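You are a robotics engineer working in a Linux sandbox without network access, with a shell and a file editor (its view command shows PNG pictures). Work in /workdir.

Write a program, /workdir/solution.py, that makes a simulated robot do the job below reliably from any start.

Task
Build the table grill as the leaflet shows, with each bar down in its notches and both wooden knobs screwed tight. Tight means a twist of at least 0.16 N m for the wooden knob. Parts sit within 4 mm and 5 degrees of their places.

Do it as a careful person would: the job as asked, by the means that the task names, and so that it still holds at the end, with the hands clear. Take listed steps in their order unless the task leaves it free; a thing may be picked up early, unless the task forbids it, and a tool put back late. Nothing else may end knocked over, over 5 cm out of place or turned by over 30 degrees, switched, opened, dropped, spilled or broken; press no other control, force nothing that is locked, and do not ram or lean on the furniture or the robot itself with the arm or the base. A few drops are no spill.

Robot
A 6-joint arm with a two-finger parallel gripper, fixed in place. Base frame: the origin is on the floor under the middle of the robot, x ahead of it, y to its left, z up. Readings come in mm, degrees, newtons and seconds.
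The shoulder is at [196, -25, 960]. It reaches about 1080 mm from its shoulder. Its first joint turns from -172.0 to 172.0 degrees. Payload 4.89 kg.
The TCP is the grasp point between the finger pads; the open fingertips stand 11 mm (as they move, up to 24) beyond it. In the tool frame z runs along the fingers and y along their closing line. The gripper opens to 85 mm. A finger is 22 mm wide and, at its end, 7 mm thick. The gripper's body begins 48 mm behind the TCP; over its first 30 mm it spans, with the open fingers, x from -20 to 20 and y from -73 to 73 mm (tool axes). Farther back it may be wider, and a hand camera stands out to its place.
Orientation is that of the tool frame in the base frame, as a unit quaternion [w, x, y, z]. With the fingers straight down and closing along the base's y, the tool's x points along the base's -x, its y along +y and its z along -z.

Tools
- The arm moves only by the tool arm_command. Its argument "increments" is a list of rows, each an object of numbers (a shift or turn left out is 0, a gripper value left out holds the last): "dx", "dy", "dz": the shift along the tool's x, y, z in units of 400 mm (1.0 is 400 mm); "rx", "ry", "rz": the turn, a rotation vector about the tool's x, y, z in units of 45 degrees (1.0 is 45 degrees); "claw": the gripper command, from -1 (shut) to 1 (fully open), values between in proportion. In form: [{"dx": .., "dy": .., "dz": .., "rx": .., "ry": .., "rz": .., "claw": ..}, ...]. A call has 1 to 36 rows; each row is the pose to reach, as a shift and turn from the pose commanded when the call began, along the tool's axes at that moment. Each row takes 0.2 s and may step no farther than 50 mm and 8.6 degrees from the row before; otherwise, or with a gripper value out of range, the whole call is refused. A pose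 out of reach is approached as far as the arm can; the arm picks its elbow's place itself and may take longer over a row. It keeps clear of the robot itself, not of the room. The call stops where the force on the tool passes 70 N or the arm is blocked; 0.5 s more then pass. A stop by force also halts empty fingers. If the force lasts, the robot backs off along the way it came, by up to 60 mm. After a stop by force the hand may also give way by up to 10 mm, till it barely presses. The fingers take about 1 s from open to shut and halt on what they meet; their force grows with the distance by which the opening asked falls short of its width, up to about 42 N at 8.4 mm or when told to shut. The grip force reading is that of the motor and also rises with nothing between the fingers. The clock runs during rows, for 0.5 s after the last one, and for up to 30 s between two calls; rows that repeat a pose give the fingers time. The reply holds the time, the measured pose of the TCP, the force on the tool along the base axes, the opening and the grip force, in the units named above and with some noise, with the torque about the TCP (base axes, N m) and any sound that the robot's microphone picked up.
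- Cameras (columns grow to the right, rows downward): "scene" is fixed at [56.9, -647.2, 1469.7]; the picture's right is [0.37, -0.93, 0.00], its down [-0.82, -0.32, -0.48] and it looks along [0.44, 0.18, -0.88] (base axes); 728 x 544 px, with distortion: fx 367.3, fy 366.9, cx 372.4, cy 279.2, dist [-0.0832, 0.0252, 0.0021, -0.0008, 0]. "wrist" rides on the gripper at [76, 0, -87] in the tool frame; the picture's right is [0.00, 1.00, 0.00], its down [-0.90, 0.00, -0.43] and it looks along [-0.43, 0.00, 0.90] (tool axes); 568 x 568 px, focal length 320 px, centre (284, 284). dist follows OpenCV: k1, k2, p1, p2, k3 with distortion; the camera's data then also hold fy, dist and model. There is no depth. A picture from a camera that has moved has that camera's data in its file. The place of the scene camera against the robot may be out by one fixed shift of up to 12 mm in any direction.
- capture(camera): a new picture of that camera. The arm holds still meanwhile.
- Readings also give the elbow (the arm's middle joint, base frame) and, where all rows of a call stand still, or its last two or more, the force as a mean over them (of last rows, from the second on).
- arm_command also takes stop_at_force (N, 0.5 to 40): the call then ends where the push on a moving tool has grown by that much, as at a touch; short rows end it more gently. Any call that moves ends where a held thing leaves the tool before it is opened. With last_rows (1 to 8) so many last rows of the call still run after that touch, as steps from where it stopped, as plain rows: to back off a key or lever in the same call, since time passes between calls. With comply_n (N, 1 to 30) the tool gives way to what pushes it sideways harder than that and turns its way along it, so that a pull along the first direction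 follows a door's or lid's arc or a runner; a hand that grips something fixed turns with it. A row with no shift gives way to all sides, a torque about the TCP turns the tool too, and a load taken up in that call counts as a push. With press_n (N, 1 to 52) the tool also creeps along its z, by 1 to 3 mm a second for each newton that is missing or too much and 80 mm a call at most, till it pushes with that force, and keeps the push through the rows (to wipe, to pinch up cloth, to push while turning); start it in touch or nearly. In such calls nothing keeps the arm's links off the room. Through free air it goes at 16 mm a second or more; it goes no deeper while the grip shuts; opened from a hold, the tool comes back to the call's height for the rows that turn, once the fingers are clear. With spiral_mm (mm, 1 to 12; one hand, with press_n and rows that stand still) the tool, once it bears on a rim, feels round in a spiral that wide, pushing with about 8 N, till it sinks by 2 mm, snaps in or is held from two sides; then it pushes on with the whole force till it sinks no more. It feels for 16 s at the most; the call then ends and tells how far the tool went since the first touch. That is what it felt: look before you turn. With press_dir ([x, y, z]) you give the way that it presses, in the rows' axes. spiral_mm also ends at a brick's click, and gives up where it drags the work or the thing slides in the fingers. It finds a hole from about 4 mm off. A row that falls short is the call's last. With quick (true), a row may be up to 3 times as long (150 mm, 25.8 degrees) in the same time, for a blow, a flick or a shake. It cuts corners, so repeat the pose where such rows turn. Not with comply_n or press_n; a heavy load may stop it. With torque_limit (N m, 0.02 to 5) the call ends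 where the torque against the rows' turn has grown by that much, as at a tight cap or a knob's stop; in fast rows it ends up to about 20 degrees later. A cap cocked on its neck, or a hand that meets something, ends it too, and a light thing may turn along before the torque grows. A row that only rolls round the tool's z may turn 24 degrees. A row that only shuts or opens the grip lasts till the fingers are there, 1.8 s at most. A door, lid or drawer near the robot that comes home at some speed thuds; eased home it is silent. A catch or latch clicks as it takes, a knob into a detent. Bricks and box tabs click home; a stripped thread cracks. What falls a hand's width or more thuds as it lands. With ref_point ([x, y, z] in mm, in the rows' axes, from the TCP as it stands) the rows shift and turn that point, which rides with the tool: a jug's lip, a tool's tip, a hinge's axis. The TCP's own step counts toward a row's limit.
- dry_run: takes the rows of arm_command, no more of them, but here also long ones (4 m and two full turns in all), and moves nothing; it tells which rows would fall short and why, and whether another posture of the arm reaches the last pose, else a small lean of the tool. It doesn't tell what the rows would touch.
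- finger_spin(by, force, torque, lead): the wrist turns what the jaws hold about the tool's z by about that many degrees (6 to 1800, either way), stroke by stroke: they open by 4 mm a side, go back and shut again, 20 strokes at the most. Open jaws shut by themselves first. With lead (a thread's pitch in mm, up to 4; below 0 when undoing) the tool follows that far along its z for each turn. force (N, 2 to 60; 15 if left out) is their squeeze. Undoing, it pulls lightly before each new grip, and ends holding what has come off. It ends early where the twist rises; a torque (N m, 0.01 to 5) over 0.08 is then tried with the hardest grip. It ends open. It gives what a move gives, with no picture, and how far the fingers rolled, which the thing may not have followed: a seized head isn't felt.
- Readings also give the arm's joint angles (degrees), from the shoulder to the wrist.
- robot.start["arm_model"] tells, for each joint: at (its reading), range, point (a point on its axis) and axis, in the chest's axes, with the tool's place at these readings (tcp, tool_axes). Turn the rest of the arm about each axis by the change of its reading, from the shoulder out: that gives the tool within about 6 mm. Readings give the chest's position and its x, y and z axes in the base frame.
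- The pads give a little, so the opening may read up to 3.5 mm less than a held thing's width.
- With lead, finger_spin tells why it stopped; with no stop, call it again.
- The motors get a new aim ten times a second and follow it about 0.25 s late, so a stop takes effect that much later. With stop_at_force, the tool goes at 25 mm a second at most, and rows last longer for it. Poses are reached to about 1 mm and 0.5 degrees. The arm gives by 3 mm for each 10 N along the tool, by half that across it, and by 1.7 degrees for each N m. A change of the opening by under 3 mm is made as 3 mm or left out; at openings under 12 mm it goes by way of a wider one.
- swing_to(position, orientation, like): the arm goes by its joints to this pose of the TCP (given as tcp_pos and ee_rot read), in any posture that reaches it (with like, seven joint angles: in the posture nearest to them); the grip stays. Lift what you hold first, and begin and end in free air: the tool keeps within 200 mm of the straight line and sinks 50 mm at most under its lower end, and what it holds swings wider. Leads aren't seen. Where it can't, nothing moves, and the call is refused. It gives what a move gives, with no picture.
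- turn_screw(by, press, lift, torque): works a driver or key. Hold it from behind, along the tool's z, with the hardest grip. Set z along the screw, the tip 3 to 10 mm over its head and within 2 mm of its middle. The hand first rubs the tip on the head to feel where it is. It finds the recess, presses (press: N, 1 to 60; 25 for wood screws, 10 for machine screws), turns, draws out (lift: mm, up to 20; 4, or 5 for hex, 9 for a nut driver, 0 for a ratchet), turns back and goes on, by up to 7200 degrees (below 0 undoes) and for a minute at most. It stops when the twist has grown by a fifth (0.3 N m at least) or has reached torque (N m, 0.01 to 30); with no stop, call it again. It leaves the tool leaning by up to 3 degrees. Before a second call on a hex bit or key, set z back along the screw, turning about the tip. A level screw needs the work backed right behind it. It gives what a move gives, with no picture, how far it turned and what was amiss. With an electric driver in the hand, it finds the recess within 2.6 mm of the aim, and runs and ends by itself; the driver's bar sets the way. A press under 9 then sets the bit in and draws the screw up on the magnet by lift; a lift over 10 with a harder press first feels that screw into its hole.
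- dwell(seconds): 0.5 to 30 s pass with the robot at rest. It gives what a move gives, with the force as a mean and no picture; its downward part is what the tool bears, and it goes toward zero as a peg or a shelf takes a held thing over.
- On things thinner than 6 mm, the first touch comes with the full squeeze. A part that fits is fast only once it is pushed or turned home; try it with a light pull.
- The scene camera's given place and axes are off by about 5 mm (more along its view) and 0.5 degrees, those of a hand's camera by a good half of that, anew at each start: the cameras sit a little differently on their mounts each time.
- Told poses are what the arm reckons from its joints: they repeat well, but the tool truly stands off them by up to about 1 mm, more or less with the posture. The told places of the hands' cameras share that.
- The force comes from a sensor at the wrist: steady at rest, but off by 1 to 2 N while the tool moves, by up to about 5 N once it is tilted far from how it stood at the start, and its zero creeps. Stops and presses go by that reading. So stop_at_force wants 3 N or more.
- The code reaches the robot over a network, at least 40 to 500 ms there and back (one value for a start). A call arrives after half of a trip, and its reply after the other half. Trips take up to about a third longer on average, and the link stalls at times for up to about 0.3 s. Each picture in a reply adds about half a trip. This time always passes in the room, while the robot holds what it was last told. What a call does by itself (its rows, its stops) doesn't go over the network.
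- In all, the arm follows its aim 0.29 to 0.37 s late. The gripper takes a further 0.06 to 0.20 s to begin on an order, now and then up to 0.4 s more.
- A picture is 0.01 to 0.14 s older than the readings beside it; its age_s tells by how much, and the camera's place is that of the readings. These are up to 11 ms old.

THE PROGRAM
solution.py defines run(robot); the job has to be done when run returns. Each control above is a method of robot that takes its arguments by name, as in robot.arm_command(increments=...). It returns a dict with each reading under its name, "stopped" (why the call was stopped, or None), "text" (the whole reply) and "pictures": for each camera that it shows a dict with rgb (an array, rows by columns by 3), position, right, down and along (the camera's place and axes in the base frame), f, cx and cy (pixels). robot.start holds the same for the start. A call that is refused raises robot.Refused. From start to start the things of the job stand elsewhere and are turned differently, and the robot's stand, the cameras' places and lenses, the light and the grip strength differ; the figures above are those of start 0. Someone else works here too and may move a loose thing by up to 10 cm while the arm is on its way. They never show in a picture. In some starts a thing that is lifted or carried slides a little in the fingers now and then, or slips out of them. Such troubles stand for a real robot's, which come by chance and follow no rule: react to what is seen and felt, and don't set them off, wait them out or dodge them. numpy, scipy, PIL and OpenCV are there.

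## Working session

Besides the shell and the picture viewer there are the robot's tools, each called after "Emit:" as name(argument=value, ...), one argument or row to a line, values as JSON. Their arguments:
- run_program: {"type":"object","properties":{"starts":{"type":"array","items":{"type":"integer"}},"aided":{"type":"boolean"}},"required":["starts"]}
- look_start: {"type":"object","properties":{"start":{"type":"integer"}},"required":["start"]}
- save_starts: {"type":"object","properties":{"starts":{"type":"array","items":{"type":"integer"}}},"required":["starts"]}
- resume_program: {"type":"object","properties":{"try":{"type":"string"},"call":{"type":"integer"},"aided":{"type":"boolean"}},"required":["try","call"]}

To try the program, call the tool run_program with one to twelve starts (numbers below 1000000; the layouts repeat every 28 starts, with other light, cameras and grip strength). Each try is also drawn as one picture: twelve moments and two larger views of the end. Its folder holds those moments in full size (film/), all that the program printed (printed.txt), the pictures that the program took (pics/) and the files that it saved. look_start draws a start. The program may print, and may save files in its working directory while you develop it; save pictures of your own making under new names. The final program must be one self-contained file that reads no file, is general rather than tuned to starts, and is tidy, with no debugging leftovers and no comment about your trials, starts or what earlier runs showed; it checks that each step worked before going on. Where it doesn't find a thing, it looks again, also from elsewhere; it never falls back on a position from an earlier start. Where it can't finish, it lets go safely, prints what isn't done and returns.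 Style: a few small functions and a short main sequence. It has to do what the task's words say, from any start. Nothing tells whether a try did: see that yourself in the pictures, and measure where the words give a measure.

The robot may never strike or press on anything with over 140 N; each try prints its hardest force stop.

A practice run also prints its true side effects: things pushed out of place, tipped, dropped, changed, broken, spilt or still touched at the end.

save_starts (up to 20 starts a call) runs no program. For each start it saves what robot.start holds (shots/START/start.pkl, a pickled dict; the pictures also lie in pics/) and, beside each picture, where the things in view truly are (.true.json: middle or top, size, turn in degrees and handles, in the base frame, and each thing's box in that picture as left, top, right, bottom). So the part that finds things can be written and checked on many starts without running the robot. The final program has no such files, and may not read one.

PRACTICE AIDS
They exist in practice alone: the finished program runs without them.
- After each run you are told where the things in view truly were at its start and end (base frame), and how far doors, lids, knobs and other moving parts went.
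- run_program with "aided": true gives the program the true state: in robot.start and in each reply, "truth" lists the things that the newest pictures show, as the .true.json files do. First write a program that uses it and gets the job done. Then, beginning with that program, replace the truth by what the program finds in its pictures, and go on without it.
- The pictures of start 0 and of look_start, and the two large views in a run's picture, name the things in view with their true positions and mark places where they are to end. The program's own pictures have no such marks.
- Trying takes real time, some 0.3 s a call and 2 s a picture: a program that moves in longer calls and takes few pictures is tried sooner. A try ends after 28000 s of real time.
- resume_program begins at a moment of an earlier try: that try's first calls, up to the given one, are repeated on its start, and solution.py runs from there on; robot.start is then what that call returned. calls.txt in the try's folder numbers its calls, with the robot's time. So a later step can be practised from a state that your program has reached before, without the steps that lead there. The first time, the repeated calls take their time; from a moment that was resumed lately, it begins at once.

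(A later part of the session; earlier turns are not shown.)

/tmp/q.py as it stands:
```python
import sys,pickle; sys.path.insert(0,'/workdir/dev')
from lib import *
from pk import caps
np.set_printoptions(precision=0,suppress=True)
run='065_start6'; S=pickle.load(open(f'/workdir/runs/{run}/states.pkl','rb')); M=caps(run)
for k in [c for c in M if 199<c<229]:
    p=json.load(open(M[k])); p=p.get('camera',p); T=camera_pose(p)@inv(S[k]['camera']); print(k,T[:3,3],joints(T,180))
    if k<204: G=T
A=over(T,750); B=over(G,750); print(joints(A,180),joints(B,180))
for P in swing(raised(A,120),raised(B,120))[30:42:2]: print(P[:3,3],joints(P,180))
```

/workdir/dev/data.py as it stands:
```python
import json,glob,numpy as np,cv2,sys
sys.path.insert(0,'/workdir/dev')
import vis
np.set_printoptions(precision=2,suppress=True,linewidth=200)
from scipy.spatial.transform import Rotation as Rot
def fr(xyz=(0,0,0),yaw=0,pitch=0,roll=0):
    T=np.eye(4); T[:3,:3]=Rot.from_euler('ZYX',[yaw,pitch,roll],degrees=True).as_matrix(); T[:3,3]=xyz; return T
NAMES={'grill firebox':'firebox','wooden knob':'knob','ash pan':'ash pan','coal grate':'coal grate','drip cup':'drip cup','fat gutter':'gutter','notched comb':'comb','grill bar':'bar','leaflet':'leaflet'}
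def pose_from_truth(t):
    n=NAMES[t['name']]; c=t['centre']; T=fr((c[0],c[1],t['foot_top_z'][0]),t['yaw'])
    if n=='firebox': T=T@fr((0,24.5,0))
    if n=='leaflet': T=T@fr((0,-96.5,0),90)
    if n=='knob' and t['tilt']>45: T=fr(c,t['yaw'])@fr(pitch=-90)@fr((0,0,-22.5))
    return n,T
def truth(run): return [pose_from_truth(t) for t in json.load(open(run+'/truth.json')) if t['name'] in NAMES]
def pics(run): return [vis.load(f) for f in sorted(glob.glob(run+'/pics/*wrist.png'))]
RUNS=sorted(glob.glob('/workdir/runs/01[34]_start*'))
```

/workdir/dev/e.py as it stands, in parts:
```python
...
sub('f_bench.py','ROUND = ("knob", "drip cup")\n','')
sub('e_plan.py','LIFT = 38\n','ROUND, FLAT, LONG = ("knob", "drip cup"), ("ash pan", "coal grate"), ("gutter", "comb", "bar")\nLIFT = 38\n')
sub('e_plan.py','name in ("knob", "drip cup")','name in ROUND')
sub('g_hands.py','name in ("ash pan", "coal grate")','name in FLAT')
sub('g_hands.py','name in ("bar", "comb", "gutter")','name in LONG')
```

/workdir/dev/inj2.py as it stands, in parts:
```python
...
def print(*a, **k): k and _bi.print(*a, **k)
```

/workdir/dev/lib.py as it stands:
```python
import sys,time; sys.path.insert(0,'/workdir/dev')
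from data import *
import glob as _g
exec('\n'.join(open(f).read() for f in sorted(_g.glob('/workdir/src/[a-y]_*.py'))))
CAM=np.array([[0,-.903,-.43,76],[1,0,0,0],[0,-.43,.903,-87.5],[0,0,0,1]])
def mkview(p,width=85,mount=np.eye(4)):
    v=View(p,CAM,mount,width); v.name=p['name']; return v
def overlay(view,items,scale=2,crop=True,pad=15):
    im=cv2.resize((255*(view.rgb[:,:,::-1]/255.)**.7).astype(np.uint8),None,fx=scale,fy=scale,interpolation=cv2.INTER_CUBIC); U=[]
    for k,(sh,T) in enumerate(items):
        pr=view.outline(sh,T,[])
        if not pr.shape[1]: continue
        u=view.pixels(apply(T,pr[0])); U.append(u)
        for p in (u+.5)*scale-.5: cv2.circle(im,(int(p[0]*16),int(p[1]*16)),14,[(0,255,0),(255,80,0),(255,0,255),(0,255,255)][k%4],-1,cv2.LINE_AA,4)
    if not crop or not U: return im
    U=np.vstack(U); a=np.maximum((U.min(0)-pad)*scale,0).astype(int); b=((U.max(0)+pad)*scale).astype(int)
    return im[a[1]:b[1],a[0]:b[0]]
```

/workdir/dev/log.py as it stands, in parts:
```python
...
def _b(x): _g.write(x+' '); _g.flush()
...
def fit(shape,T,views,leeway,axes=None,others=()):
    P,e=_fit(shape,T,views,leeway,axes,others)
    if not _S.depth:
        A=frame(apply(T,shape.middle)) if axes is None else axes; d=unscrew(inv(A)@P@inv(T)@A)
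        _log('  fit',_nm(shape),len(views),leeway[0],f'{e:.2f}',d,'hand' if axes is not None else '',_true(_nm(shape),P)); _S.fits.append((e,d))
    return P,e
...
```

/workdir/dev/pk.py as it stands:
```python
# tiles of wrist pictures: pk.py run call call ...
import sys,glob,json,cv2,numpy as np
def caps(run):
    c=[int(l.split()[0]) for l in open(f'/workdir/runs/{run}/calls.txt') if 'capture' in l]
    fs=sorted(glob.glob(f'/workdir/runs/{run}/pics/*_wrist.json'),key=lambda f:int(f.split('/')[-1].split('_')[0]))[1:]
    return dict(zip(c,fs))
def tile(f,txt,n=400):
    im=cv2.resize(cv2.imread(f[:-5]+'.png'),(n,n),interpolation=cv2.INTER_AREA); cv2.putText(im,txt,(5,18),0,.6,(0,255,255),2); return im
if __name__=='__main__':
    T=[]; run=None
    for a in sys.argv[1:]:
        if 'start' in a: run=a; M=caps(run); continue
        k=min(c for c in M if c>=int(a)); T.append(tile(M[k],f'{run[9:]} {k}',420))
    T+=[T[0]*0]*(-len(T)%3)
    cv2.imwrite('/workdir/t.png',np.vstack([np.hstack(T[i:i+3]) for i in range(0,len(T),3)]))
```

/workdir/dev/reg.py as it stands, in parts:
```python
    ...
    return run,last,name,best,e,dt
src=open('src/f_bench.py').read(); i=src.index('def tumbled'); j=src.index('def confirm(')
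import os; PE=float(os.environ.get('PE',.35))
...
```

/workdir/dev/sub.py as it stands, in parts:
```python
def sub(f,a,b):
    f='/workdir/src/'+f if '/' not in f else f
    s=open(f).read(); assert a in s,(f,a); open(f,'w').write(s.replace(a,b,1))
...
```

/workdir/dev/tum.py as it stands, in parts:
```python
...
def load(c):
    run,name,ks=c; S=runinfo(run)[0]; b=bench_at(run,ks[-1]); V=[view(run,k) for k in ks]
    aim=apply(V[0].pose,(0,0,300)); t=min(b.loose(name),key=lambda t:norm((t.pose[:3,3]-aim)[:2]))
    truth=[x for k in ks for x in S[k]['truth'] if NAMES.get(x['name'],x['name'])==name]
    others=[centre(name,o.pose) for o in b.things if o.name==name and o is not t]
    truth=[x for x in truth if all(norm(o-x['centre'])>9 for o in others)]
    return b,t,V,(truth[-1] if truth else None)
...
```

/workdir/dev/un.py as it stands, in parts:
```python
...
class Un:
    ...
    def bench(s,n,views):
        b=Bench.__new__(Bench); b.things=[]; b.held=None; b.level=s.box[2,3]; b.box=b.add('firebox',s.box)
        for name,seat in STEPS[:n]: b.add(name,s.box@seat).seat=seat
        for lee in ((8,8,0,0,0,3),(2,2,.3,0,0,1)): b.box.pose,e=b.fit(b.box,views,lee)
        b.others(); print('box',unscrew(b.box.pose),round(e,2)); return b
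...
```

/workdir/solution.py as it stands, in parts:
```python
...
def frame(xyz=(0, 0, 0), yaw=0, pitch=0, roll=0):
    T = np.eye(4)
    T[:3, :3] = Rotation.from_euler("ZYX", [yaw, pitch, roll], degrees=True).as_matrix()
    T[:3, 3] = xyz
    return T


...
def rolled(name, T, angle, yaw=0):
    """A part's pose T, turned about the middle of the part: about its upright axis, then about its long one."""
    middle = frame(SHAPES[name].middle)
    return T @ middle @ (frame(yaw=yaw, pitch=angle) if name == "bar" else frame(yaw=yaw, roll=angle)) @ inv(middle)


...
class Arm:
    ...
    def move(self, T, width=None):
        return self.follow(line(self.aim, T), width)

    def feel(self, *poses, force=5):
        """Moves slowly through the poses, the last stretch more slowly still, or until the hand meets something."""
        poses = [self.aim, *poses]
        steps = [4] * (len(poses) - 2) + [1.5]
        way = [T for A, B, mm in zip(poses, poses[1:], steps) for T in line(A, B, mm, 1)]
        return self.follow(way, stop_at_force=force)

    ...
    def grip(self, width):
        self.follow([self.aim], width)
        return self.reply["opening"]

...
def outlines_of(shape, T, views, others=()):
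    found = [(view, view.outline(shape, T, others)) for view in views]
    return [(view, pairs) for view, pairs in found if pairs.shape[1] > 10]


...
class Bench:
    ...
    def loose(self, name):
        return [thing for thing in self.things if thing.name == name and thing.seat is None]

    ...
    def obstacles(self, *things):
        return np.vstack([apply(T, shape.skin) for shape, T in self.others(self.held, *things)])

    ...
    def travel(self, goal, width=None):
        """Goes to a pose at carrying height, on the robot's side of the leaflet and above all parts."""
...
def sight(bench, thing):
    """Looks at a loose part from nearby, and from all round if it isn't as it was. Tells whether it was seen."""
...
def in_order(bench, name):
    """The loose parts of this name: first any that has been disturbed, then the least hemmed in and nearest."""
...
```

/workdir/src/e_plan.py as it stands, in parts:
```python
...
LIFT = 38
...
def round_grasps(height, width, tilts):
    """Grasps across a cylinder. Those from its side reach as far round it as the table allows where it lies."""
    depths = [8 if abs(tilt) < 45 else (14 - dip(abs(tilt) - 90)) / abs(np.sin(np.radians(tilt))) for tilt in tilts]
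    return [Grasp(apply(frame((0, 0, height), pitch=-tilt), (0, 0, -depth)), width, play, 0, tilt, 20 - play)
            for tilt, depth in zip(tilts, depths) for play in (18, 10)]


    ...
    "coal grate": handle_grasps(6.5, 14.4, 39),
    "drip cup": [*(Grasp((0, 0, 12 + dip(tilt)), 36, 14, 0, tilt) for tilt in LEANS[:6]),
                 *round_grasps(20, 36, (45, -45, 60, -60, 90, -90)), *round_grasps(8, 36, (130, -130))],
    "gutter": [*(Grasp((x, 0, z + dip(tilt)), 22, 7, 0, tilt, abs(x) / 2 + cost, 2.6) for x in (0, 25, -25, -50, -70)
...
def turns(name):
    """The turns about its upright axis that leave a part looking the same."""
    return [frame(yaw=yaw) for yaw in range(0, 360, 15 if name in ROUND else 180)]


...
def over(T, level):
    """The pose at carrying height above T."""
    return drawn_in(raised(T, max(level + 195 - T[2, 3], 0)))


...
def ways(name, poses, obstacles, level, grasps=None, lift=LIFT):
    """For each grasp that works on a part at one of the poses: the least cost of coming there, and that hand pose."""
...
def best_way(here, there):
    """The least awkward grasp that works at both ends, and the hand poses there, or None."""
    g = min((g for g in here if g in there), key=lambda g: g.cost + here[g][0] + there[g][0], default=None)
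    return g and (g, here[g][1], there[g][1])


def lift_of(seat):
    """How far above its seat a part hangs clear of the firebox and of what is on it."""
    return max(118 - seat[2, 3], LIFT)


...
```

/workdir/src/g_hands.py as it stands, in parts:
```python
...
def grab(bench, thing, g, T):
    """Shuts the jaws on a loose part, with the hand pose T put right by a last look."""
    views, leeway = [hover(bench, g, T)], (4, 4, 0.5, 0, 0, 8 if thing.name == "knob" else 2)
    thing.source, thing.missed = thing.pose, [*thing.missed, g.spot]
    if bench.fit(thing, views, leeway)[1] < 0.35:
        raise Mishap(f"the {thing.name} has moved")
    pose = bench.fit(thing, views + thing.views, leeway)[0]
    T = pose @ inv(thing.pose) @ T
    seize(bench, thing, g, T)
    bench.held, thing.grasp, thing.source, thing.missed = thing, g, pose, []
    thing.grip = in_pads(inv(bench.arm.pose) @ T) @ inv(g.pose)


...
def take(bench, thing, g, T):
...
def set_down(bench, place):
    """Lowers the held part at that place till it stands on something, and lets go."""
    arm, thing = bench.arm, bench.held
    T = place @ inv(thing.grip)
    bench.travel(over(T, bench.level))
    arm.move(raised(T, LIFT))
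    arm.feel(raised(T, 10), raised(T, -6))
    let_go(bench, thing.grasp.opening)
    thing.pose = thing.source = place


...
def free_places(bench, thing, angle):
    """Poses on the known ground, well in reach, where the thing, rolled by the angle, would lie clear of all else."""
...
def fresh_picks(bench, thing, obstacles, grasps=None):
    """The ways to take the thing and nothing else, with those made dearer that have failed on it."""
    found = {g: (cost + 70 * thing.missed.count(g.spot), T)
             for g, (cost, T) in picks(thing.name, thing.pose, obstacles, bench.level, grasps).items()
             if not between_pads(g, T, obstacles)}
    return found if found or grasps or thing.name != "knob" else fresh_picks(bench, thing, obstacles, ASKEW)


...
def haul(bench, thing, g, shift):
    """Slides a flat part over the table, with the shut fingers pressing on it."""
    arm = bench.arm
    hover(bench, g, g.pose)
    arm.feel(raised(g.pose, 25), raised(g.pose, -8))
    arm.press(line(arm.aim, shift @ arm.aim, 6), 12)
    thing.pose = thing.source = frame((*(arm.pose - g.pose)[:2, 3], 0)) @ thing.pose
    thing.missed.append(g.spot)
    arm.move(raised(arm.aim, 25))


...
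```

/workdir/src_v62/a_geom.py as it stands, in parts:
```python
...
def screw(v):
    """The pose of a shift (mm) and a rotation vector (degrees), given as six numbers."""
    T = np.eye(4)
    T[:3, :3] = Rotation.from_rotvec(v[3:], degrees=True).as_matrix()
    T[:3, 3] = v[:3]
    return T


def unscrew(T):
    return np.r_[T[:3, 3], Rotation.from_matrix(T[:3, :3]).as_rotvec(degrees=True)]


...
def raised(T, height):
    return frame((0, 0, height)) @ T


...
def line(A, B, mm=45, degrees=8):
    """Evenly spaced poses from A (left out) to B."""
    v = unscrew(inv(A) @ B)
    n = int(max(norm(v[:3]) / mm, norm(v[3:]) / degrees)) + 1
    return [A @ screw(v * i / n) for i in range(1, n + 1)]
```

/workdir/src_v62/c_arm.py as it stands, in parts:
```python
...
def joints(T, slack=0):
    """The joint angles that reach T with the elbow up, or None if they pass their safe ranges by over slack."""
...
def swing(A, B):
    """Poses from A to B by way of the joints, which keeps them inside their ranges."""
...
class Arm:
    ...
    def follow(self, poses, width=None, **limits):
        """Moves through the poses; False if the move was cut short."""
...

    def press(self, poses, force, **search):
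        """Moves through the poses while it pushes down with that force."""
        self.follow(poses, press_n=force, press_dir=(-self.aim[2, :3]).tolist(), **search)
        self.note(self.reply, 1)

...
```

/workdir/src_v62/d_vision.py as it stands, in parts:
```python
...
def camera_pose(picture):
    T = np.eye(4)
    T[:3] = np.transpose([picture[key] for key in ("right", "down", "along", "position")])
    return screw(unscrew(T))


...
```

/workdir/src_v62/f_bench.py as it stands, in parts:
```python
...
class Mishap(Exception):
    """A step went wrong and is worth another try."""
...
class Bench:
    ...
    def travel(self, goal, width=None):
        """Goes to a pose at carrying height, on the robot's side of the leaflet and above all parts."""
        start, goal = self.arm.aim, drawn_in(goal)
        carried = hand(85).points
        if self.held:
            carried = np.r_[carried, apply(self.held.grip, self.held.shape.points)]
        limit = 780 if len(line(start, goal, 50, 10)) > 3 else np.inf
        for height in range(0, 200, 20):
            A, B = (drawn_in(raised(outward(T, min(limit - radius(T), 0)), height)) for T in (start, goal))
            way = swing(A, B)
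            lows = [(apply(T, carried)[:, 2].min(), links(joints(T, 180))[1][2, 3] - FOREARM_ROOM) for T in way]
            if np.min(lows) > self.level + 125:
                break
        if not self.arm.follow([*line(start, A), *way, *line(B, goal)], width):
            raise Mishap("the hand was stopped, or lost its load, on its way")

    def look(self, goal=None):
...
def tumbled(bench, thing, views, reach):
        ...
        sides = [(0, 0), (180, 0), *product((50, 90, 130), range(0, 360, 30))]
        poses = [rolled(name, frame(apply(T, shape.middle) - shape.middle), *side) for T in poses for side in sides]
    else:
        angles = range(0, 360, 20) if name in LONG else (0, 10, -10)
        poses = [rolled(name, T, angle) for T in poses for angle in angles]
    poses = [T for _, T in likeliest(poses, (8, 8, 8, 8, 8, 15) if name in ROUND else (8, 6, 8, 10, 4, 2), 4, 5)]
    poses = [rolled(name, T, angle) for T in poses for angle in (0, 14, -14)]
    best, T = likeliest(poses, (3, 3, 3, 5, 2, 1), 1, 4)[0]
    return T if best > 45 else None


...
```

```bash
cd /workdir/dev; cat >> /tmp/q.py <<'E'
print('stuck'); P=B.copy(); P[:3,3]=(657,67,1066); print(joints(P,180)); print(joints(raised(B,120),180),raised(B,120)[:3,3])
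for d in (0,20,40,60,80): print(joints(raised(B,d),180))
E
python /tmp/q.py | tail -8; grep -h "meet the robot's body" ../runs/046_start64/log.txt | head -2 | cut -c1-260; grep -B6 -m1 "meet the robot's body" ../runs/046_start64/log.txt | cut -c1-120; grep -n "70 N" ../runs/065_start25/*.txt | head -3 | cut -c1-250;  awk '{for(i=1;i<=NF;i++) if($i=="F"){s=$0; sub(/.*F \[/,"",s); sub(/\].*/,"",s); n=split(s,a," "); if (sqrt(a[1]^2+a[2]^2+a[3]^2)>14) print}}' ../runs/065_start25/log.txt | cut -c1-170 | head
```

```text
stuck
[   1.    6.  108.  140.  108. -144.]
[   0.    7.  106.  141.  107. -144.] [ 667.   63. 1065.]
[   0.   17.  115.  159.  107. -144.]
[   0.   15.  114.  156.  107. -144.]
[   0.   13.  113.  153.  107. -144.]
[   0.   11.  111.  150.  107. -144.]
[   0.   10.  110.  147.  107. -144.]
 52  152     arm_co stop_a=4 [859.4 371.1 901.5] F [-1.  -0.4  2.6] Mz 0.18 w 31.7  out of reach, approached as far as the arm can: row 3 (row 3: the arm would meet the robot's body; short by 3.0 mm and 0.0 degrees)
 54  175     arm_co press_=7 spiral=4 [852.  367.2 859.3] F [ 4.9 -2.2  7.9] Mz 0.16 w 31.7  out of reach, approached as far as the arm can: row 11 (row 11: the arm would meet the robot's body; short by 0.0 mm and 0.0 degrees) ch: [-7.5, -3.7, -0.1]
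 47  140     arm_co [649.2  22.8 777.8] F [-0.8  0.5 -0.5] Mz 0.0 w 31.7 
 48  143 put 
 51  149   in hand true [0.8 0.4 1.8] 0
 51  149   fit knob 1 0.5 0.81 [ 0.1  0.1 -0.  -0.1 -0.1 -0. ] hand true[ 1.3 -0.9 -1.2] tilt0
 51  149   fit knob 1 7.999989765850525 0.85 [ 0.7  0.  -3.2 -0.3 -3.2 -0. ] hand true[ 1.4 -0.9 -1.2] tilt0
 51  149   fit firebox 1 4 0.72 [ 0.   1.1  0.2 -0.  -0.   0.1]  true[ 1.3 -1.8 -0.9] tilt0
 52  152     arm_co stop_a=4 [859.4 371.1 901.5] F [-1.  -0.4  2.6] Mz 0.18 w 31.7  out of reach, approached as far as t
```

```bash
cd /workdir/dev; cat > /tmp/q2.py <<'E'
import sys,pickle,glob; sys.path.insert(0,'/workdir/dev')
from lib import *
np.set_printoptions(precision=0,suppress=True)
Q=[]
for f in glob.glob('/workdir/runs/0[56][1489]_start*/pics/*_wrist.json'):
    if '/000_' in f: continue
    p=json.load(open(f)); p=p.get('camera',p); Q.append(joints(camera_pose(p)@inv(screw(unscrew(CAM))),180))
Q=np.array(Q); print(len(Q)); print(Q[np.argsort(Q[:,1])[[0,1,2,5,10,20,40]]])
E
python /tmp/q2.py; grep -i "70\b" ../runs/065_start25/calls.txt | grep -v "^70 \|[0-9]70 \|70\.[0-9] s" | head -3; grep "arm_co" ../runs/065_start25/log.txt | grep "row" | sed -E 's/.* w [0-9.]+ //' | sed -E 's/row [0-9]+//' | cut -c1-32 | sort | uniq -c; awk '$1>=274 && $1<=400' ../runs/065_start25/log.txt | grep "press_" | cut -c1-150
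```

```text
3812
[[-10. -12. 115. 117.  85. -18.]
 [-16. -12. 114. 117.  85. -18.]
 [-44. -12. 115. 117.  85. -18.]
 [ -7. -12. 114. 117.  85. -18.]
 [ -9. -12. 114. 117.  85. -18.]
 [ -1. -12. 114. 117.  85. -18.]
 [ -1. -11. 114. 117.  85. -18.]]
      1 : it sank and bears aga uch: [-1
     11 : the force on the tool
      1 : the held thing left th
      2 : the torque grew by the
292 1218     arm_co press_=12 [641.8 411.9 777. ] F [ 1.4 -0.2 -0.3] Mz -0.03 w 0.0 row 16: the force on the tool
307 1287     arm_co press_=12 [641.3 394.3 777. ] F [ 0.8 -5.1 13. ] Mz -0.02 w 0.0 
348 1450     arm_co press_=7 [836.5 222.  882.5] F [1.3 2.3 4.1] Mz -0.03 w 4.1 
349 1458     arm_co press_=7 spiral=4 [835.5 223.2 879.1] F [ 2.5 -1.  -1.8] Mz -0.1 w 4.1 row 11: it sank and bears aga uch: [-1.0, 1.0, -3.2]
```

```bash
cd /workdir && python - <<'E'
import sys; sys.path.insert(0,'dev')
from sub import *
sub('f_bench.py','''        if not self.arm.follow([*line(start, A), *way, *line(B, goal)], width):
            raise Mishap("the hand was stopped, or lost its load, on its way")
''','''        arrived = self.arm.follow([*line(start, A), *way, *line(B, goal)], width)
        if not arrived and (self.arm.reply["stopped"] or not self.arm.follow(swing(self.arm.aim, goal))):
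            raise Mishap("the hand was stopped, or lost its load, on its way")
''')
sub('f_bench.py','''        """Goes to a pose at carrying height, on the robot's side of the leaflet and above all parts."""''','''        """Goes to a pose at carrying height, on the robot's side of the leaflet and above all parts.
        Where the arm can't follow that route, it takes the direct way from there."""''')
sub('g_hands.py','arm.press(line(arm.aim, shift @ arm.aim, 6), 12)','arm.press(line(arm.aim, shift @ arm.aim, 6), 12, stop_at_force=25)')
sub('c_arm.py','''    def press(self, poses, force, **search):''','''    def press(self, poses, force, **limits):''')
sub('c_arm.py','''.tolist(), **search)''','''.tolist(), **limits)''')
E
for r in 065_start6 065_start19; do awk '$1>=166 && $1<=300' runs/$r/log.txt | grep "grasp [0-9]" | cut -c1-60; done; python dev/pk.py 065_start6 201 207 065_start19 221 257 295 301
```

```text
179  764   grasp 21 w36 lean 50 slant 1 q6 99
199  844   grasp 10 w36 lean 32 slant -3 q6 -144
178  825   grasp 0 w36 lean 0 slant 0 q6 -7
202  897   grasp 18 w36 lean 49 slant -0 q6 -22
220  970   grasp 6 w36 lean 44 slant -3 q6 51
238 1047   grasp 18 w36 lean 50 slant 1 q6 25
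256 1123   grasp 6 w36 lean 45 slant -5 q6 52
275 1199   grasp 20 w36 lean 50 slant -1 q6 -153
293 1269   grasp 8 w36 lean 40 slant 2 q6 -126
```

View /workdir/t.png

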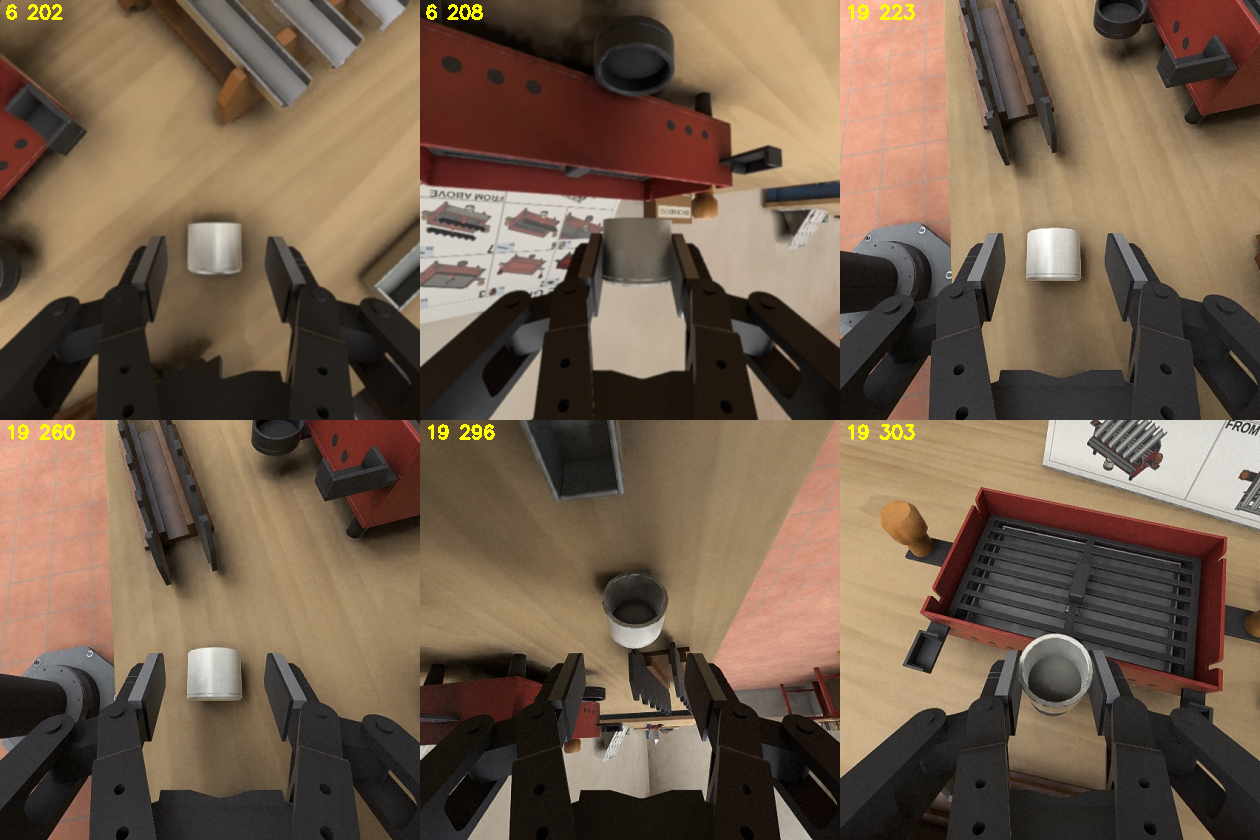

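```bash
cd /workdir && python - <<'E'
import sys; sys.path.insert(0,'dev')
from sub import *
sub('e_plan.py','''    "drip cup": [*(Grasp''','''    # A cup that lies on its side is taken so that the camera looks into its mouth.
    "drip cup": [*(Grasp''')
sub('e_plan.py','round_grasps(20, 36, (45, -45, 60, -60, 90, -90))','round_grasps(20, 36, (-45, -52, -60, -90))')
sub('g_hands.py','''    if bench.fit(thing, views, leeway)[1] < 0.35:
        raise Mishap(f"the {thing.name} has moved")
''','''    pose, edges = bench.fit(thing, views, leeway)
    if edges < 0.35:
        raise Mishap(f"the {thing.name} has moved")
    if thing.name == "drip cup" and abs(pose[2, 2]) < 0.7:
        flipped = rolled(thing.name, pose, 180)
        if np.subtract(*(evidence(P, outlines_of(thing.shape, P, views)) for P in (flipped, pose))) > 0:
            thing.pose, thing.source, thing.missed = flipped, None, []
            raise Mishap("the drip cup lies the other way round")
''')
E
cat > dev/inj5.py <<'E'

# ---- dev: lay the cup on its side and each comb flat first
_br=bring; _ev=evidence
def evidence(T,o):
    r=_ev(T,o)
    if not _S.depth: _b(f'E{r:.0f}')
    return r
def bring(b,name,seat):
    t=next((t for t in in_order(b,name) if getattr(t,'k',0)<(2 if name=='drip cup' else 1)),None)
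    if t is None or name not in('drip cup','comb') or (name=='comb' and any(getattr(o,'k',0) for o in b.loose(name))): return _br(b,name,seat)
    if name=='drip cup' and getattr(t,'k',0)==1:
        t.k=2; sight(b,t); t.pose=rolled(name,t.pose,180*(int(b.box.pose[0,3])%2)); return _br(b,name,seat)
    sight(b,t); obs=b.obstacles(t); starts=fresh_picks(b,t,obs); rng=np.random.default_rng(int(b.box.pose[0,3]*100)+_S.n); t.k=1
    if name=='drip cup':
        P=free_places(b,t,90)
        for i in rng.permutation(len(P)):
            if way:=best_way(starts,ways(name,[P[i]],obs,b.level,starts)): take(b,t,*way[:2]); return set_down(b,way[2]@inv(way[0].pose))
    else:
        P=free_places(b,t,0)
        for i in rng.permutation(min(len(P),12)):
            if way:=best_way(starts,ways(name,[raised(P[i],3)],obs,b.level,starts)):
                take(b,t,*way[:2]); T=way[2]; b.travel(over(T,b.level)); b.arm.move(raised(T,4)); b.arm.grip(40); b.held=None
                b.arm.follow(line(b.arm.aim,b.arm.aim@frame((0,38*rng.choice([-1,1]),0)),6)); b.arm.grip(60); t.pose=t.source=P[i]; _b('TOPPLED'); return
_S.patience=2
E
cat src/*.py dev/log.py dev/inj5.py > solution.py; echo "STEPS[:]=STEPS[:8]" >> solution.py; cd /tmp && python3 -c "import sys; sys.path.insert(0,'/workdir'); import solution"
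```

```text
(no output)
```

Emit:
run_program(
  starts=[19,6,13,21],
  aided=true,
)

```text
start 19: the program ran to its end; ended at 1453 s after 379 calls; force stops 0; side effects: none; picture: runs/066_start19/film.png
truly, at the start (base frame, mm): grill firebox middle [780.0, 109.0, 793.0], turned -87.0 degrees; ash pan middle [633.0, 548.0, 759.0], turned 86.0 degrees; coal grate middle [876.0, 435.0, 760.0], turned -153.0 degrees; notched comb middle [577.0, 107.0, 781.0], turned -84.0 degrees; notched comb middle [614.0, 112.0, 781.0], turned -84.0 degrees; grill bar middle [824.0, -130.0, 791.0], turned -88.0 degrees; grill bar middle [826.0, -168.0, 791.0], turned -88.0 degrees; grill bar middle [827.0, -206.0, 791.0], turned -88.0 degrees; grill bar middle [828.0, -244.0, 791.0], turned -88.0 degrees; grill bar middle [829.0, -282.0, 791.0], turned -88.0 degrees; grill bar middle [831.0, -320.0, 791.0], turned -88.0 degrees; drip cup middle [670.0, -346.0, 765.0], turned -159.0 degrees; fat gutter middle [606.0, -283.0, 759.0], turned 86.0 degrees; wooden knob middle [596.0, -79.0, 766.0], turned -156.0 degrees; wooden knob middle [834.0, -446.0, 766.0], turned 132.0 degrees; comb stand middle [595.0, 110.0, 758.0], turned -84.0 degrees
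truly, at the end (base frame, mm): grill firebox middle [780.0, 108.0, 793.0], turned -85.0 degrees; ash pan middle [805.0, 110.0, 791.0], turned 95.0 degrees; coal grate middle [805.0, 111.0, 813.0], turned 94.0 degrees; notched comb middle [577.0, 107.0, 781.0], turned -84.0 degrees; notched comb middle [614.0, 112.0, 781.0], turned -84.0 degrees; grill bar middle [827.0, -132.0, 791.0], turned -88.0 degrees; grill bar middle [829.0, -170.0, 791.0], turned -88.0 degrees; grill bar middle [830.0, -208.0, 791.0], turned -88.0 degrees; grill bar middle [832.0, -246.0, 791.0], turned -88.0 degrees; grill bar middle [836.0, -284.0, 791.0], turned -88.0 degrees; grill bar middle [834.0, -322.0, 791.0], turned -88.0 degrees; drip cup middle [166.0, -31.0, 62.0], turned 133.0 degrees; fat gutter middle [606.0, -283.0, 759.0], turned 86.0 degrees; wooden knob middle [791.0, 267.0, 839.0], turned 146.0 degrees; wooden knob middle [817.0, -48.0, 839.0], turned -94.0 degrees
Setback: the drip cup didn't go into its seat
Setback: no drip cup could be found and grasped
Setback: no drip cup could be found and grasped
aborted

start 6: the program ran to its end; ended at 1016 s after 285 calls; force stops 1, the hardest at 70 N; side effects: grill cup on the floor; picture: runs/066_start6/film.png
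truly, at the start (base frame, mm): grill firebox middle [832.0, 201.0, 793.0], turned -79.0 degrees; ash pan middle [642.0, 584.0, 759.0], turned -65.0 degrees; coal grate middle [886.0, 563.0, 760.0], turned 16.0 degrees; notched comb middle [603.0, 231.0, 781.0], turned -100.0 degrees; notched comb middle [641.0, 224.0, 781.0], turned -100.0 degrees; grill bar middle [810.0, -35.0, 791.0], turned -90.0 degrees; grill bar middle [810.0, -73.0, 791.0], turned -90.0 degrees; grill bar middle [810.0, -111.0, 791.0], turned -90.0 degrees; grill bar middle [810.0, -149.0, 791.0], turned -90.0 degrees; grill bar middle [810.0, -187.0, 791.0], turned -90.0 degrees; grill bar middle [810.0, -225.0, 791.0], turned -90.0 degrees; drip cup middle [649.0, 7.0, 765.0], turned 149.0 degrees; fat gutter middle [590.0, -120.0, 759.0], turned -86.0 degrees; wooden knob middle [662.0, -130.0, 772.0], turned -108.0 degrees; wooden knob middle [713.0, -345.0, 766.0], turned 19.0 degrees; comb stand middle [622.0, 227.0, 758.0], turned -100.0 degrees
truly, at the end (base frame, mm): grill firebox middle [830.0, 202.0, 793.0], turned -79.0 degrees; ash pan middle [854.0, 206.0, 791.0], turned -80.0 degrees; coal grate middle [854.0, 205.0, 813.0], turned 100.0 degrees; notched comb middle [603.0, 231.0, 781.0], turned -100.0 degrees; notched comb middle [641.0, 224.0, 781.0], turned -100.0 degrees; grill bar middle [810.0, -35.0, 791.0], turned -90.0 degrees; grill bar middle [810.0, -73.0, 791.0], turned -90.0 degrees; grill bar middle [810.0, -111.0, 791.0], turned -90.0 degrees; grill bar middle [810.0, -149.0, 791.0], turned -90.0 degrees; grill bar middle [810.0, -187.0, 791.0], turned -90.0 degrees; grill bar middle [810.0, -225.0, 791.0], turned -90.0 degrees; fat gutter middle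 [590.0, -120.0, 759.0], turned -86.0 degrees; wooden knob middle [883.0, 51.0, 839.0], turned -88.0 degrees; wooden knob middle [825.0, 362.0, 839.0], turned -64.0 degrees; comb stand middle [622.0, 227.0, 758.0], turned -100.0 degrees
Setback: the drip cup didn't go into its seat
Setback: no drip cup could be found and grasped
Setback: no drip cup could be found and grasped
aborted

start 13: the program ran to its end; ended at 1116 s after 296 calls; force stops 0; side effects: none; picture: runs/066_start13/film.png
truly, at the start (base frame, mm): grill firebox middle [787.0, 74.0, 793.0], turned -100.0 degrees; ash pan middle [641.0, 425.0, 759.0], turned 82.0 degrees; coal grate middle [960.0, 416.0, 760.0], turned -97.0 degrees; notched comb middle [544.0, 107.0, 781.0], turned -105.0 degrees; notched comb middle [580.0, 97.0, 781.0], turned -105.0 degrees; grill bar middle [833.0, -179.0, 791.0], turned -94.0 degrees; grill bar middle [830.0, -217.0, 791.0], turned -94.0 degrees; grill bar middle [828.0, -255.0, 791.0], turned -94.0 degrees; grill bar middle [825.0, -293.0, 791.0], turned -94.0 degrees; grill bar middle [823.0, -330.0, 791.0], turned -94.0 degrees; grill bar middle [820.0, -368.0, 791.0], turned -94.0 degrees; drip cup middle [672.0, -182.0, 765.0], turned 74.0 degrees; fat gutter middle [525.0, -162.0, 759.0], turned -92.0 degrees; wooden knob middle [687.0, -403.0, 766.0], turned -89.0 degrees; wooden knob middle [639.0, -255.0, 766.0], turned -26.0 degrees; comb stand middle [562.0, 102.0, 758.0], turned -105.0 degrees
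truly, at the end (base frame, mm): grill firebox middle [786.0, 72.0, 793.0], turned -100.0 degrees; ash pan middle [811.0, 68.0, 791.0], turned 80.0 degrees; coal grate middle [810.0, 68.0, 813.0], turned -100.0 degrees; notched comb middle [544.0, 107.0, 781.0], turned -105.0 degrees; notched comb middle [580.0, 97.0, 781.0], turned -105.0 degrees; grill bar middle [833.0, -179.0, 791.0], turned -94.0 degrees; grill bar middle [830.0, -217.0, 791.0], turned -94.0 degrees; grill bar middle [828.0, -255.0, 791.0], turned -94.0 degrees; grill bar middle [825.0, -293.0, 791.0], turned -94.0 degrees; grill bar middle [823.0, -330.0, 791.0], turned -94.0 degrees; grill bar middle [820.0, -368.0, 791.0], turned -94.0 degrees; drip cup middle [745.0, -291.0, 817.0], turned 104.0 degrees; fat gutter middle [525.0, -162.0, 759.0], turned -92.0 degrees; wooden knob middle [783.0, -88.0, 839.0], turned 113.0 degrees; wooden knob middle [837.0, 224.0, 839.0], turned -79.0 degrees; leaflet middle [1046.0, 51.0, 883.0], turned -90.0 degrees
Setback: the knob has moved
Setback: the drip cup didn't go into its seat
Setback: no drip cup could be found and grasped
Setback: no drip cup could be found and grasped
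aborted

start 21: the program ran to its end; ended at 1658 s after 431 calls; force stops 0; side effects: none; picture: runs/066_start21/film.png
truly, at the start (base frame, mm): grill firebox middle [728.0, 243.0, 793.0], turned -91.0 degrees; ash pan middle [620.0, 626.0, 759.0], turned 72.0 degrees; coal grate middle [883.0, 572.0, 760.0], turned -58.0 degrees; notched comb middle [543.0, 308.0, 781.0], turned -95.0 degrees; notched comb middle [581.0, 304.0, 781.0], turned -95.0 degrees; grill bar middle [833.0, -65.0, 791.0], turned -111.0 degrees; grill bar middle [819.0, -101.0, 791.0], turned -111.0 degrees; grill bar middle [806.0, -136.0, 791.0], turned -111.0 degrees; grill bar middle [792.0, -172.0, 791.0], turned -111.0 degrees; grill bar middle [778.0, -207.0, 791.0], turned -111.0 degrees; grill bar middle [765.0, -243.0, 791.0], turned -111.0 degrees; drip cup middle [860.0, 33.0, 765.0], turned -88.0 degrees; fat gutter middle [535.0, -127.0, 759.0], turned -92.0 degrees; wooden knob middle [597.0, -111.0, 766.0], turned -23.0 degrees; wooden knob middle [629.0, -202.0, 766.0], turned -51.0 degrees; comb stand middle [562.0, 306.0, 758.0], turned -95.0 degrees
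truly, at the end (base frame, mm): grill firebox middle [723.0, 241.0, 793.0], turned -91.0 degrees; ash pan middle [748.0, 241.0, 791.0], turned 89.0 degrees; coal grate middle [748.0, 241.0, 813.0], turned -91.0 degrees; notched comb middle [797.0, 239.0, 839.0], turned -91.0 degrees; notched comb middle [698.0, 241.0, 834.0], turned 89.0 degrees; grill bar middle [833.0, -65.0, 791.0], turned -111.0 degrees; grill bar middle [819.0, -101.0, 791.0], turned -111.0 degrees; grill bar middle [806.0, -137.0, 791.0], turned -111.0 degrees; grill bar middle [793.0, -172.0, 791.0], turned -111.0 degrees; grill bar middle [778.0, -207.0, 791.0], turned -111.0 degrees; grill bar middle [765.0, -243.0, 791.0], turned -111.0 degrees; drip cup middle [650.0, 242.0, 793.0], turned 139.0 degrees; fat gutter middle [651.0, 243.0, 827.0], turned 89.0 degrees; wooden knob middle [750.0, 398.0, 839.0], turned -55.0 degrees; wooden knob middle [745.0, 82.0, 839.0], turned -69.0 degrees; comb stand middle [562.0, 306.0, 758.0], turned -95.0 degrees
Setback: the drip cup didn't go into its seat
Setback: the drip cup lies the other way round
Setback: the comb has moved
The grill is built.
```

```bash
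cd /workdir; cat src_v62/*.py > solution.py; for d in runs/066_start*; do echo "== $d"; grep -E "cup:|comb:" $d/brief.txt | cut -c1-330; done; awk '$1>=140 && $1<=215' runs/066_start6/log.txt | grep "arm_co\|grasp\|in hand" | cut -c1-150
```

```text
== runs/066_start13
151 cup: SETDOWN z17.7 
165 cup: TUM[-1.2,-0.6,-0.1],tilt90/89 E40 E43 SP[-1.4,-1.0,0.1] SITS67/77 SP[-0.2,-2.5,0.3] SITS57/80 SP[0.6,1.9,0.0] SITS70/75 !!204 the drip cup didn't go into its seat 
204 cup: SETDOWN [207 out of reach, approached as far as the arm can: row 2 (row 2] [208 out of reach, approached as far as the arm can: row 3 (row 3] z143.8 [212 heard: thud] TUM unseen SEEK TUM TUM !!253 no drip cup could be found and grasped 
253 cup: TUM unseen SEEK TUM TUM !!296 no drip cup could be found and grasped ABORT 
== runs/066_start19
152 cup: SETDOWN z18.3 
167 cup: TUM[-0.4,-1.5,-1.2],tilt90/90 DETOUR E32 E41 SETDOWN z18.2 
188 cup: TUM[-1.2,-2.4,-0.5],tilt90/88 DETOUR E35 E70 SETDOWN z18.3 
208 cup: TUM[-0.9,-1.1,-1.3],tilt90/90 DETOUR E39 E49 SETDOWN z18.3 
228 cup: TUM[-0.6,-2.4,-1.1],tilt90/87 DETOUR E38 E56 SETDOWN z19.1 
248 cup: TUM[-0.6,-1.4,-0.6],tilt90/88 E55 E78 SP[1.0,0.3,0.0] SITS38/89 SP[1.2,-2.2,0.1] SITS52/85 SP[-0.8,-2.0,0.0] SITS51/85 !!286 the drip cup didn't go into its seat 
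286 cup: SETDOWN [290 in row 5: the arm was blocked (hand o 612,-106,860] z104.7 [295 heard: thud, thud] TUM unseen SEEK TUM TUM !!336 no drip cup could be found and grasped 
336 cup: TUM unseen SEEK TUM TUM !!379 no drip cup could be found and grasped ABORT 
== runs/066_start21
133 cup: SETDOWN z17.8 
147 cup: TUM[0.3,-0.8,-0.6],tilt90/90 E70 E82 SP[-1.9,-1.7,0.1] SITS44/84 SP[-1.7,-1.5,0.1] SITS44/82 !!190 the drip cup didn't go into its seat 
190 cup: SETDOWN [193 in row 3: the arm was blocked (forear 643,-27,932] z168.1 [198 heard: thud] TUM unseen SEEK TUM[1.2,-1.3,-0.7],tilt90/91 TUM[1.3,-0.9,-0.7],tilt90/91 E60 E38 !!230 the drip cup lies the other way round 
230 cup: DETOUR E64 E88 SETDOWN z0.4 
245 cup: TUM[1.2,-0.5,-1.6],tilt0/1 z28.1 
292 comb: TOPPLED 
306 comb: TUM[1.5,-1.,-0.8],tilt90/92 DETOUR COST100 SETDOWN z55.0 
326 comb: TUM[0.8,-0.7,-0.5],tilt90/88 COST90 T(2,-2,13;-0) SLID65/82(0,0,8,0,0,0) SP[-3.1,0.6,-0.6] z58.5 
353 comb: TOPPLED 
367 comb: TUM[1.,-0.9,-0.4],tilt90/93 DETOUR COST100 !!377 the comb has moved 
377 comb: TUM[0.8,-1.3,-0.5],tilt90/89 TUM[1.,-1.3,-0.3],tilt90/89 DETOUR COST119 SETDOWN z55.2 
403 comb: TUM[0.5,-0.,-0.5],tilt90/88 COST90 T(1,-2,12;-0) SLID64/84(0,0,7,0,0,0) SP[-2.0,-0.9,0.0] z63.8 
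== runs/066_start6
135 cup: SETDOWN z18.9 
149 cup: TUM[1.,-0.3,-1.1],tilt90/90 E47 E62 SP[-1.9,-1.5,0.1] SITS78/92 SP[-0.4,2.2,0.2] SITS66/94 !!193 the drip cup didn't go into its seat 
193 cup: SETDOWN [196 in row 5: the force on the tool passe 682,-341,821] z69.9 [201 heard: thud, thud, thud, thud] TUM unseen SEEK TUM TUM !!242 no drip cup could be found and grasped 
242 cup: TUM unseen SEEK TUM TUM !!285 no drip cup could be found and grasped ABORT 
142  663     arm_co stop_a=5 [657.5  13.7 779.3] F [0.1 1.  1.8] Mz 0.11 w 54.4 
143  664     arm_co [657.5  13.7 779.4] F [0.2 0.9 1.6] Mz 0.1 w 35.2 
147  676     arm_co stop_a=5 [ 677.8 -331.1  777.9] F [ 0.2  0.3 -0.2] Mz 0.01 w 35.2 row 17: the force on the tool
148  678     arm_co [ 677.7 -331.1  777.9] F [ 0.   0.6 -0.6] Mz -0.01 w 53.6 
158  711   grasp 8 w36 lean 38 slant 3 q6 -64
162  723     arm_co stop_a=5 [ 678.7 -332.1  779. ] F [ 0.5 -0.1 -0.4] Mz 0.06 w 54.4 
163  724     arm_co [ 678.7 -332.1  779.1] F [ 0.4  0.1 -0.4] Mz 0.04 w 35.6 
168  735   in hand true [-0.6  1.2  1.4] 1
169  742     arm_co stop_a=4 [749.8 183.4 810.4] F [-0.4  0.1 -0.5] Mz -0.01 w 35.6 row 31: the force on the tool
170  746     arm_co press_=7 [749.4 183.2 810.3] F [ 0.9 -0.6  7.9] Mz 0.05 w 35.6 
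171  762     arm_co press_=7 spiral=4 [747.3 181.7 810.6] F [0.6 4.8 5.7] Mz 0.07 w 35.6  uch: [-1.9, -1.5, 0.1]
176  768   in hand true [-1.5  1.6  1.7] 1
188  801   in hand true [-1.6  1.5  1.7] 1
189  808     arm_co stop_a=4 [748.7 181.5 810.3] F [ 0.1 -0.4 -0.8] Mz 0.07 w 35.6 row 30: the force on the tool
190  811     arm_co press_=7 [748.6 181.5 810.3] F [0.4 0.1 5.7] Mz 0.02 w 35.6 
191  817     arm_co press_=7 spiral=4 [748.  183.7 810.5] F [-0.3  0.8 -0.9] Mz -0.03 w 35.2 row 11: it sank and bears aga ouch: [-0.4, 2.2, 0.2]
196  830     arm_co [ 681.5 -341.4  820.7] F [-6.7 -3.2 -3.4] Mz -0.67 w 35.2 row 5: the force on the tool 
197  831     arm_co stop_a=5 [ 681.4 -342.1  818.8] F [-5.6 -4.1 -4.4] Mz -0.52 w 35.2 row 1: the force on the tool 
198  832     arm_co [ 682.2 -340.6  820.3] F [-4.6 -0.9  0.5] Mz -0.49 w 54.0 
201  840     arm_co [ 657.  -300.6  958.3] F [1.3 0.2 1.1] Mz 0.05 w 85.2  heard: thud, thud, thud, thud
```

```bash
cd /workdir && python - <<'E'
import sys; sys.path.insert(0,'dev')
from sub import *
sub('f_bench.py','''        arrived = self.arm.follow([*line(start, A), *way, *line(B, goal)], width)
        if not arrived and (self.arm.reply["stopped"] or not self.arm.follow(swing(self.arm.aim, goal))):
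''','''        if not self.arm.follow([*line(start, A), *way, *line(B, goal)], width):
''')
sub('f_bench.py','''above all parts.
        Where the arm can't follow that route, it takes the direct way from there."""''','''above all parts."""''')
sub('e_plan.py','round_grasps(20, 36, (-45','round_grasps(25.5, 36, (-45')
sub('g_hands.py','''    bench.held, thing.grasp, thing.source, thing.missed = thing, g, pose, []
''','''    bench.held, thing.grasp, thing.missed = thing, g, []
    thing.source = min((pose @ turn for turn in turns(thing.name)), key=lambda P: norm((P @ g.pose - T)[:3, :3]))
''')
sub('g_hands.py','''    arm.move(raised(T, LIFT))
    arm.feel(raised(T, 10), raised(T, -6))
''','''    if not arm.move(raised(T, LIFT)):
        raise Mishap("the hand was stopped, or lost its load, as it came down")
    arm.feel(raised(T, 10), raised(T, -6))
''')
sub('f_bench.py','''    return T if best > 45 else None
''','''    if name == "drip cup" and T[:2, 2] @ thing.pose[:2, 2] < -0.8:
        T = rolled(name, T, 180)  # On its side it looks the same either way round, so it is taken to lie as before.
    return T if best > 45 else None
''')
E
cat >> dev/inj5.py <<'E'
_pt=put
def put(b,seat):
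    if b.held.name in('knob','gutter') and not getattr(_S,b.held.name,0):
        setattr(_S,b.held.name,1); b.travel(over(raised(b.box.pose@seat@inv(b.held.grip),lift_of(seat)),b.level)); raise Mishap('on purpose')
    return _pt(b,seat)
E
cat src/*.py dev/log.py dev/inj5.py > solution.py; echo "STEPS[:]=STEPS[:8]" >> solution.py; cd /tmp && python3 -c "import sys; sys.path.insert(0,'/workdir'); import solution"; grep -n "source" /workdir/src/*.py | cut -c14-150
```

```text
f_bench.py:18:    and a source, its last known pose, from when it is disturbed until it is seen again."""
f_bench.py:22:        self.seat = self.grasp = self.grip = self.source = None
f_bench.py:267:        if thing.source is None and confirm(bench, thing, thing.views):
f_bench.py:270:        thing.source = before
f_bench.py:277:            thing.source = None
f_bench.py:296:        untouched = thing.source is None and gaps[0] > 110
f_bench.py:314:        box.source = None
f_bench.py:319:    box.pose, box.source = (T, None) if edges > 0.5 else (before, before)
g_hands.py:36:    thing.source, thing.missed = thing.pose, [*thing.missed, g.spot]
g_hands.py:43:            thing.pose, thing.source, thing.missed = flipped, None, []
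g_hands.py:49:    thing.source = min((pose @ turn for turn in turns(thing.name)), key=lambda P: norm((P @ g.pose - T)[:3, :3]))
g_hands.py:56:    gaps = thing.shape.distance(apply(inv(thing.source), points))
g_hands.py:60:        way = [shift @ thing.source for shift in line(*shifts, 4)]
g_hands.py:91:    sideways = 8 * norm(np.cross(held[2, :3], thing.source[2, :3]))
g_hands.py:138:        thing.source = bench.box.pose @ seat
g_hands.py:151:    thing.pose = thing.source = place
g_hands.py:159:        thing.pose[2, 3], bench.held = thing.source[2, 3], None
g_hands.py:160:        if norm((thing.pose - thing.source)[:2, 3]) < 30:
g_hands.py:161:            thing.pose = thing.source
g_hands.py:164:        set_down(bench, thing.source)
g_hands.py:243:            shift = frame((*(place - bar.source)[:2, 3], 0))
g_hands.py:249:            bar.pose, bar.source = place, None if kept else place
g_hands.py:306:    thing.pose = thing.source = frame((*(arm.pose - g.pose)[:2, 3], 0)) @ thing.pose
g_hands.py:412:            part.seat, part.pose, part.source = (None, T, None) if seen else (None, part.pose, T)
g_hands.py:419:    if bench.box.source is not None:
```

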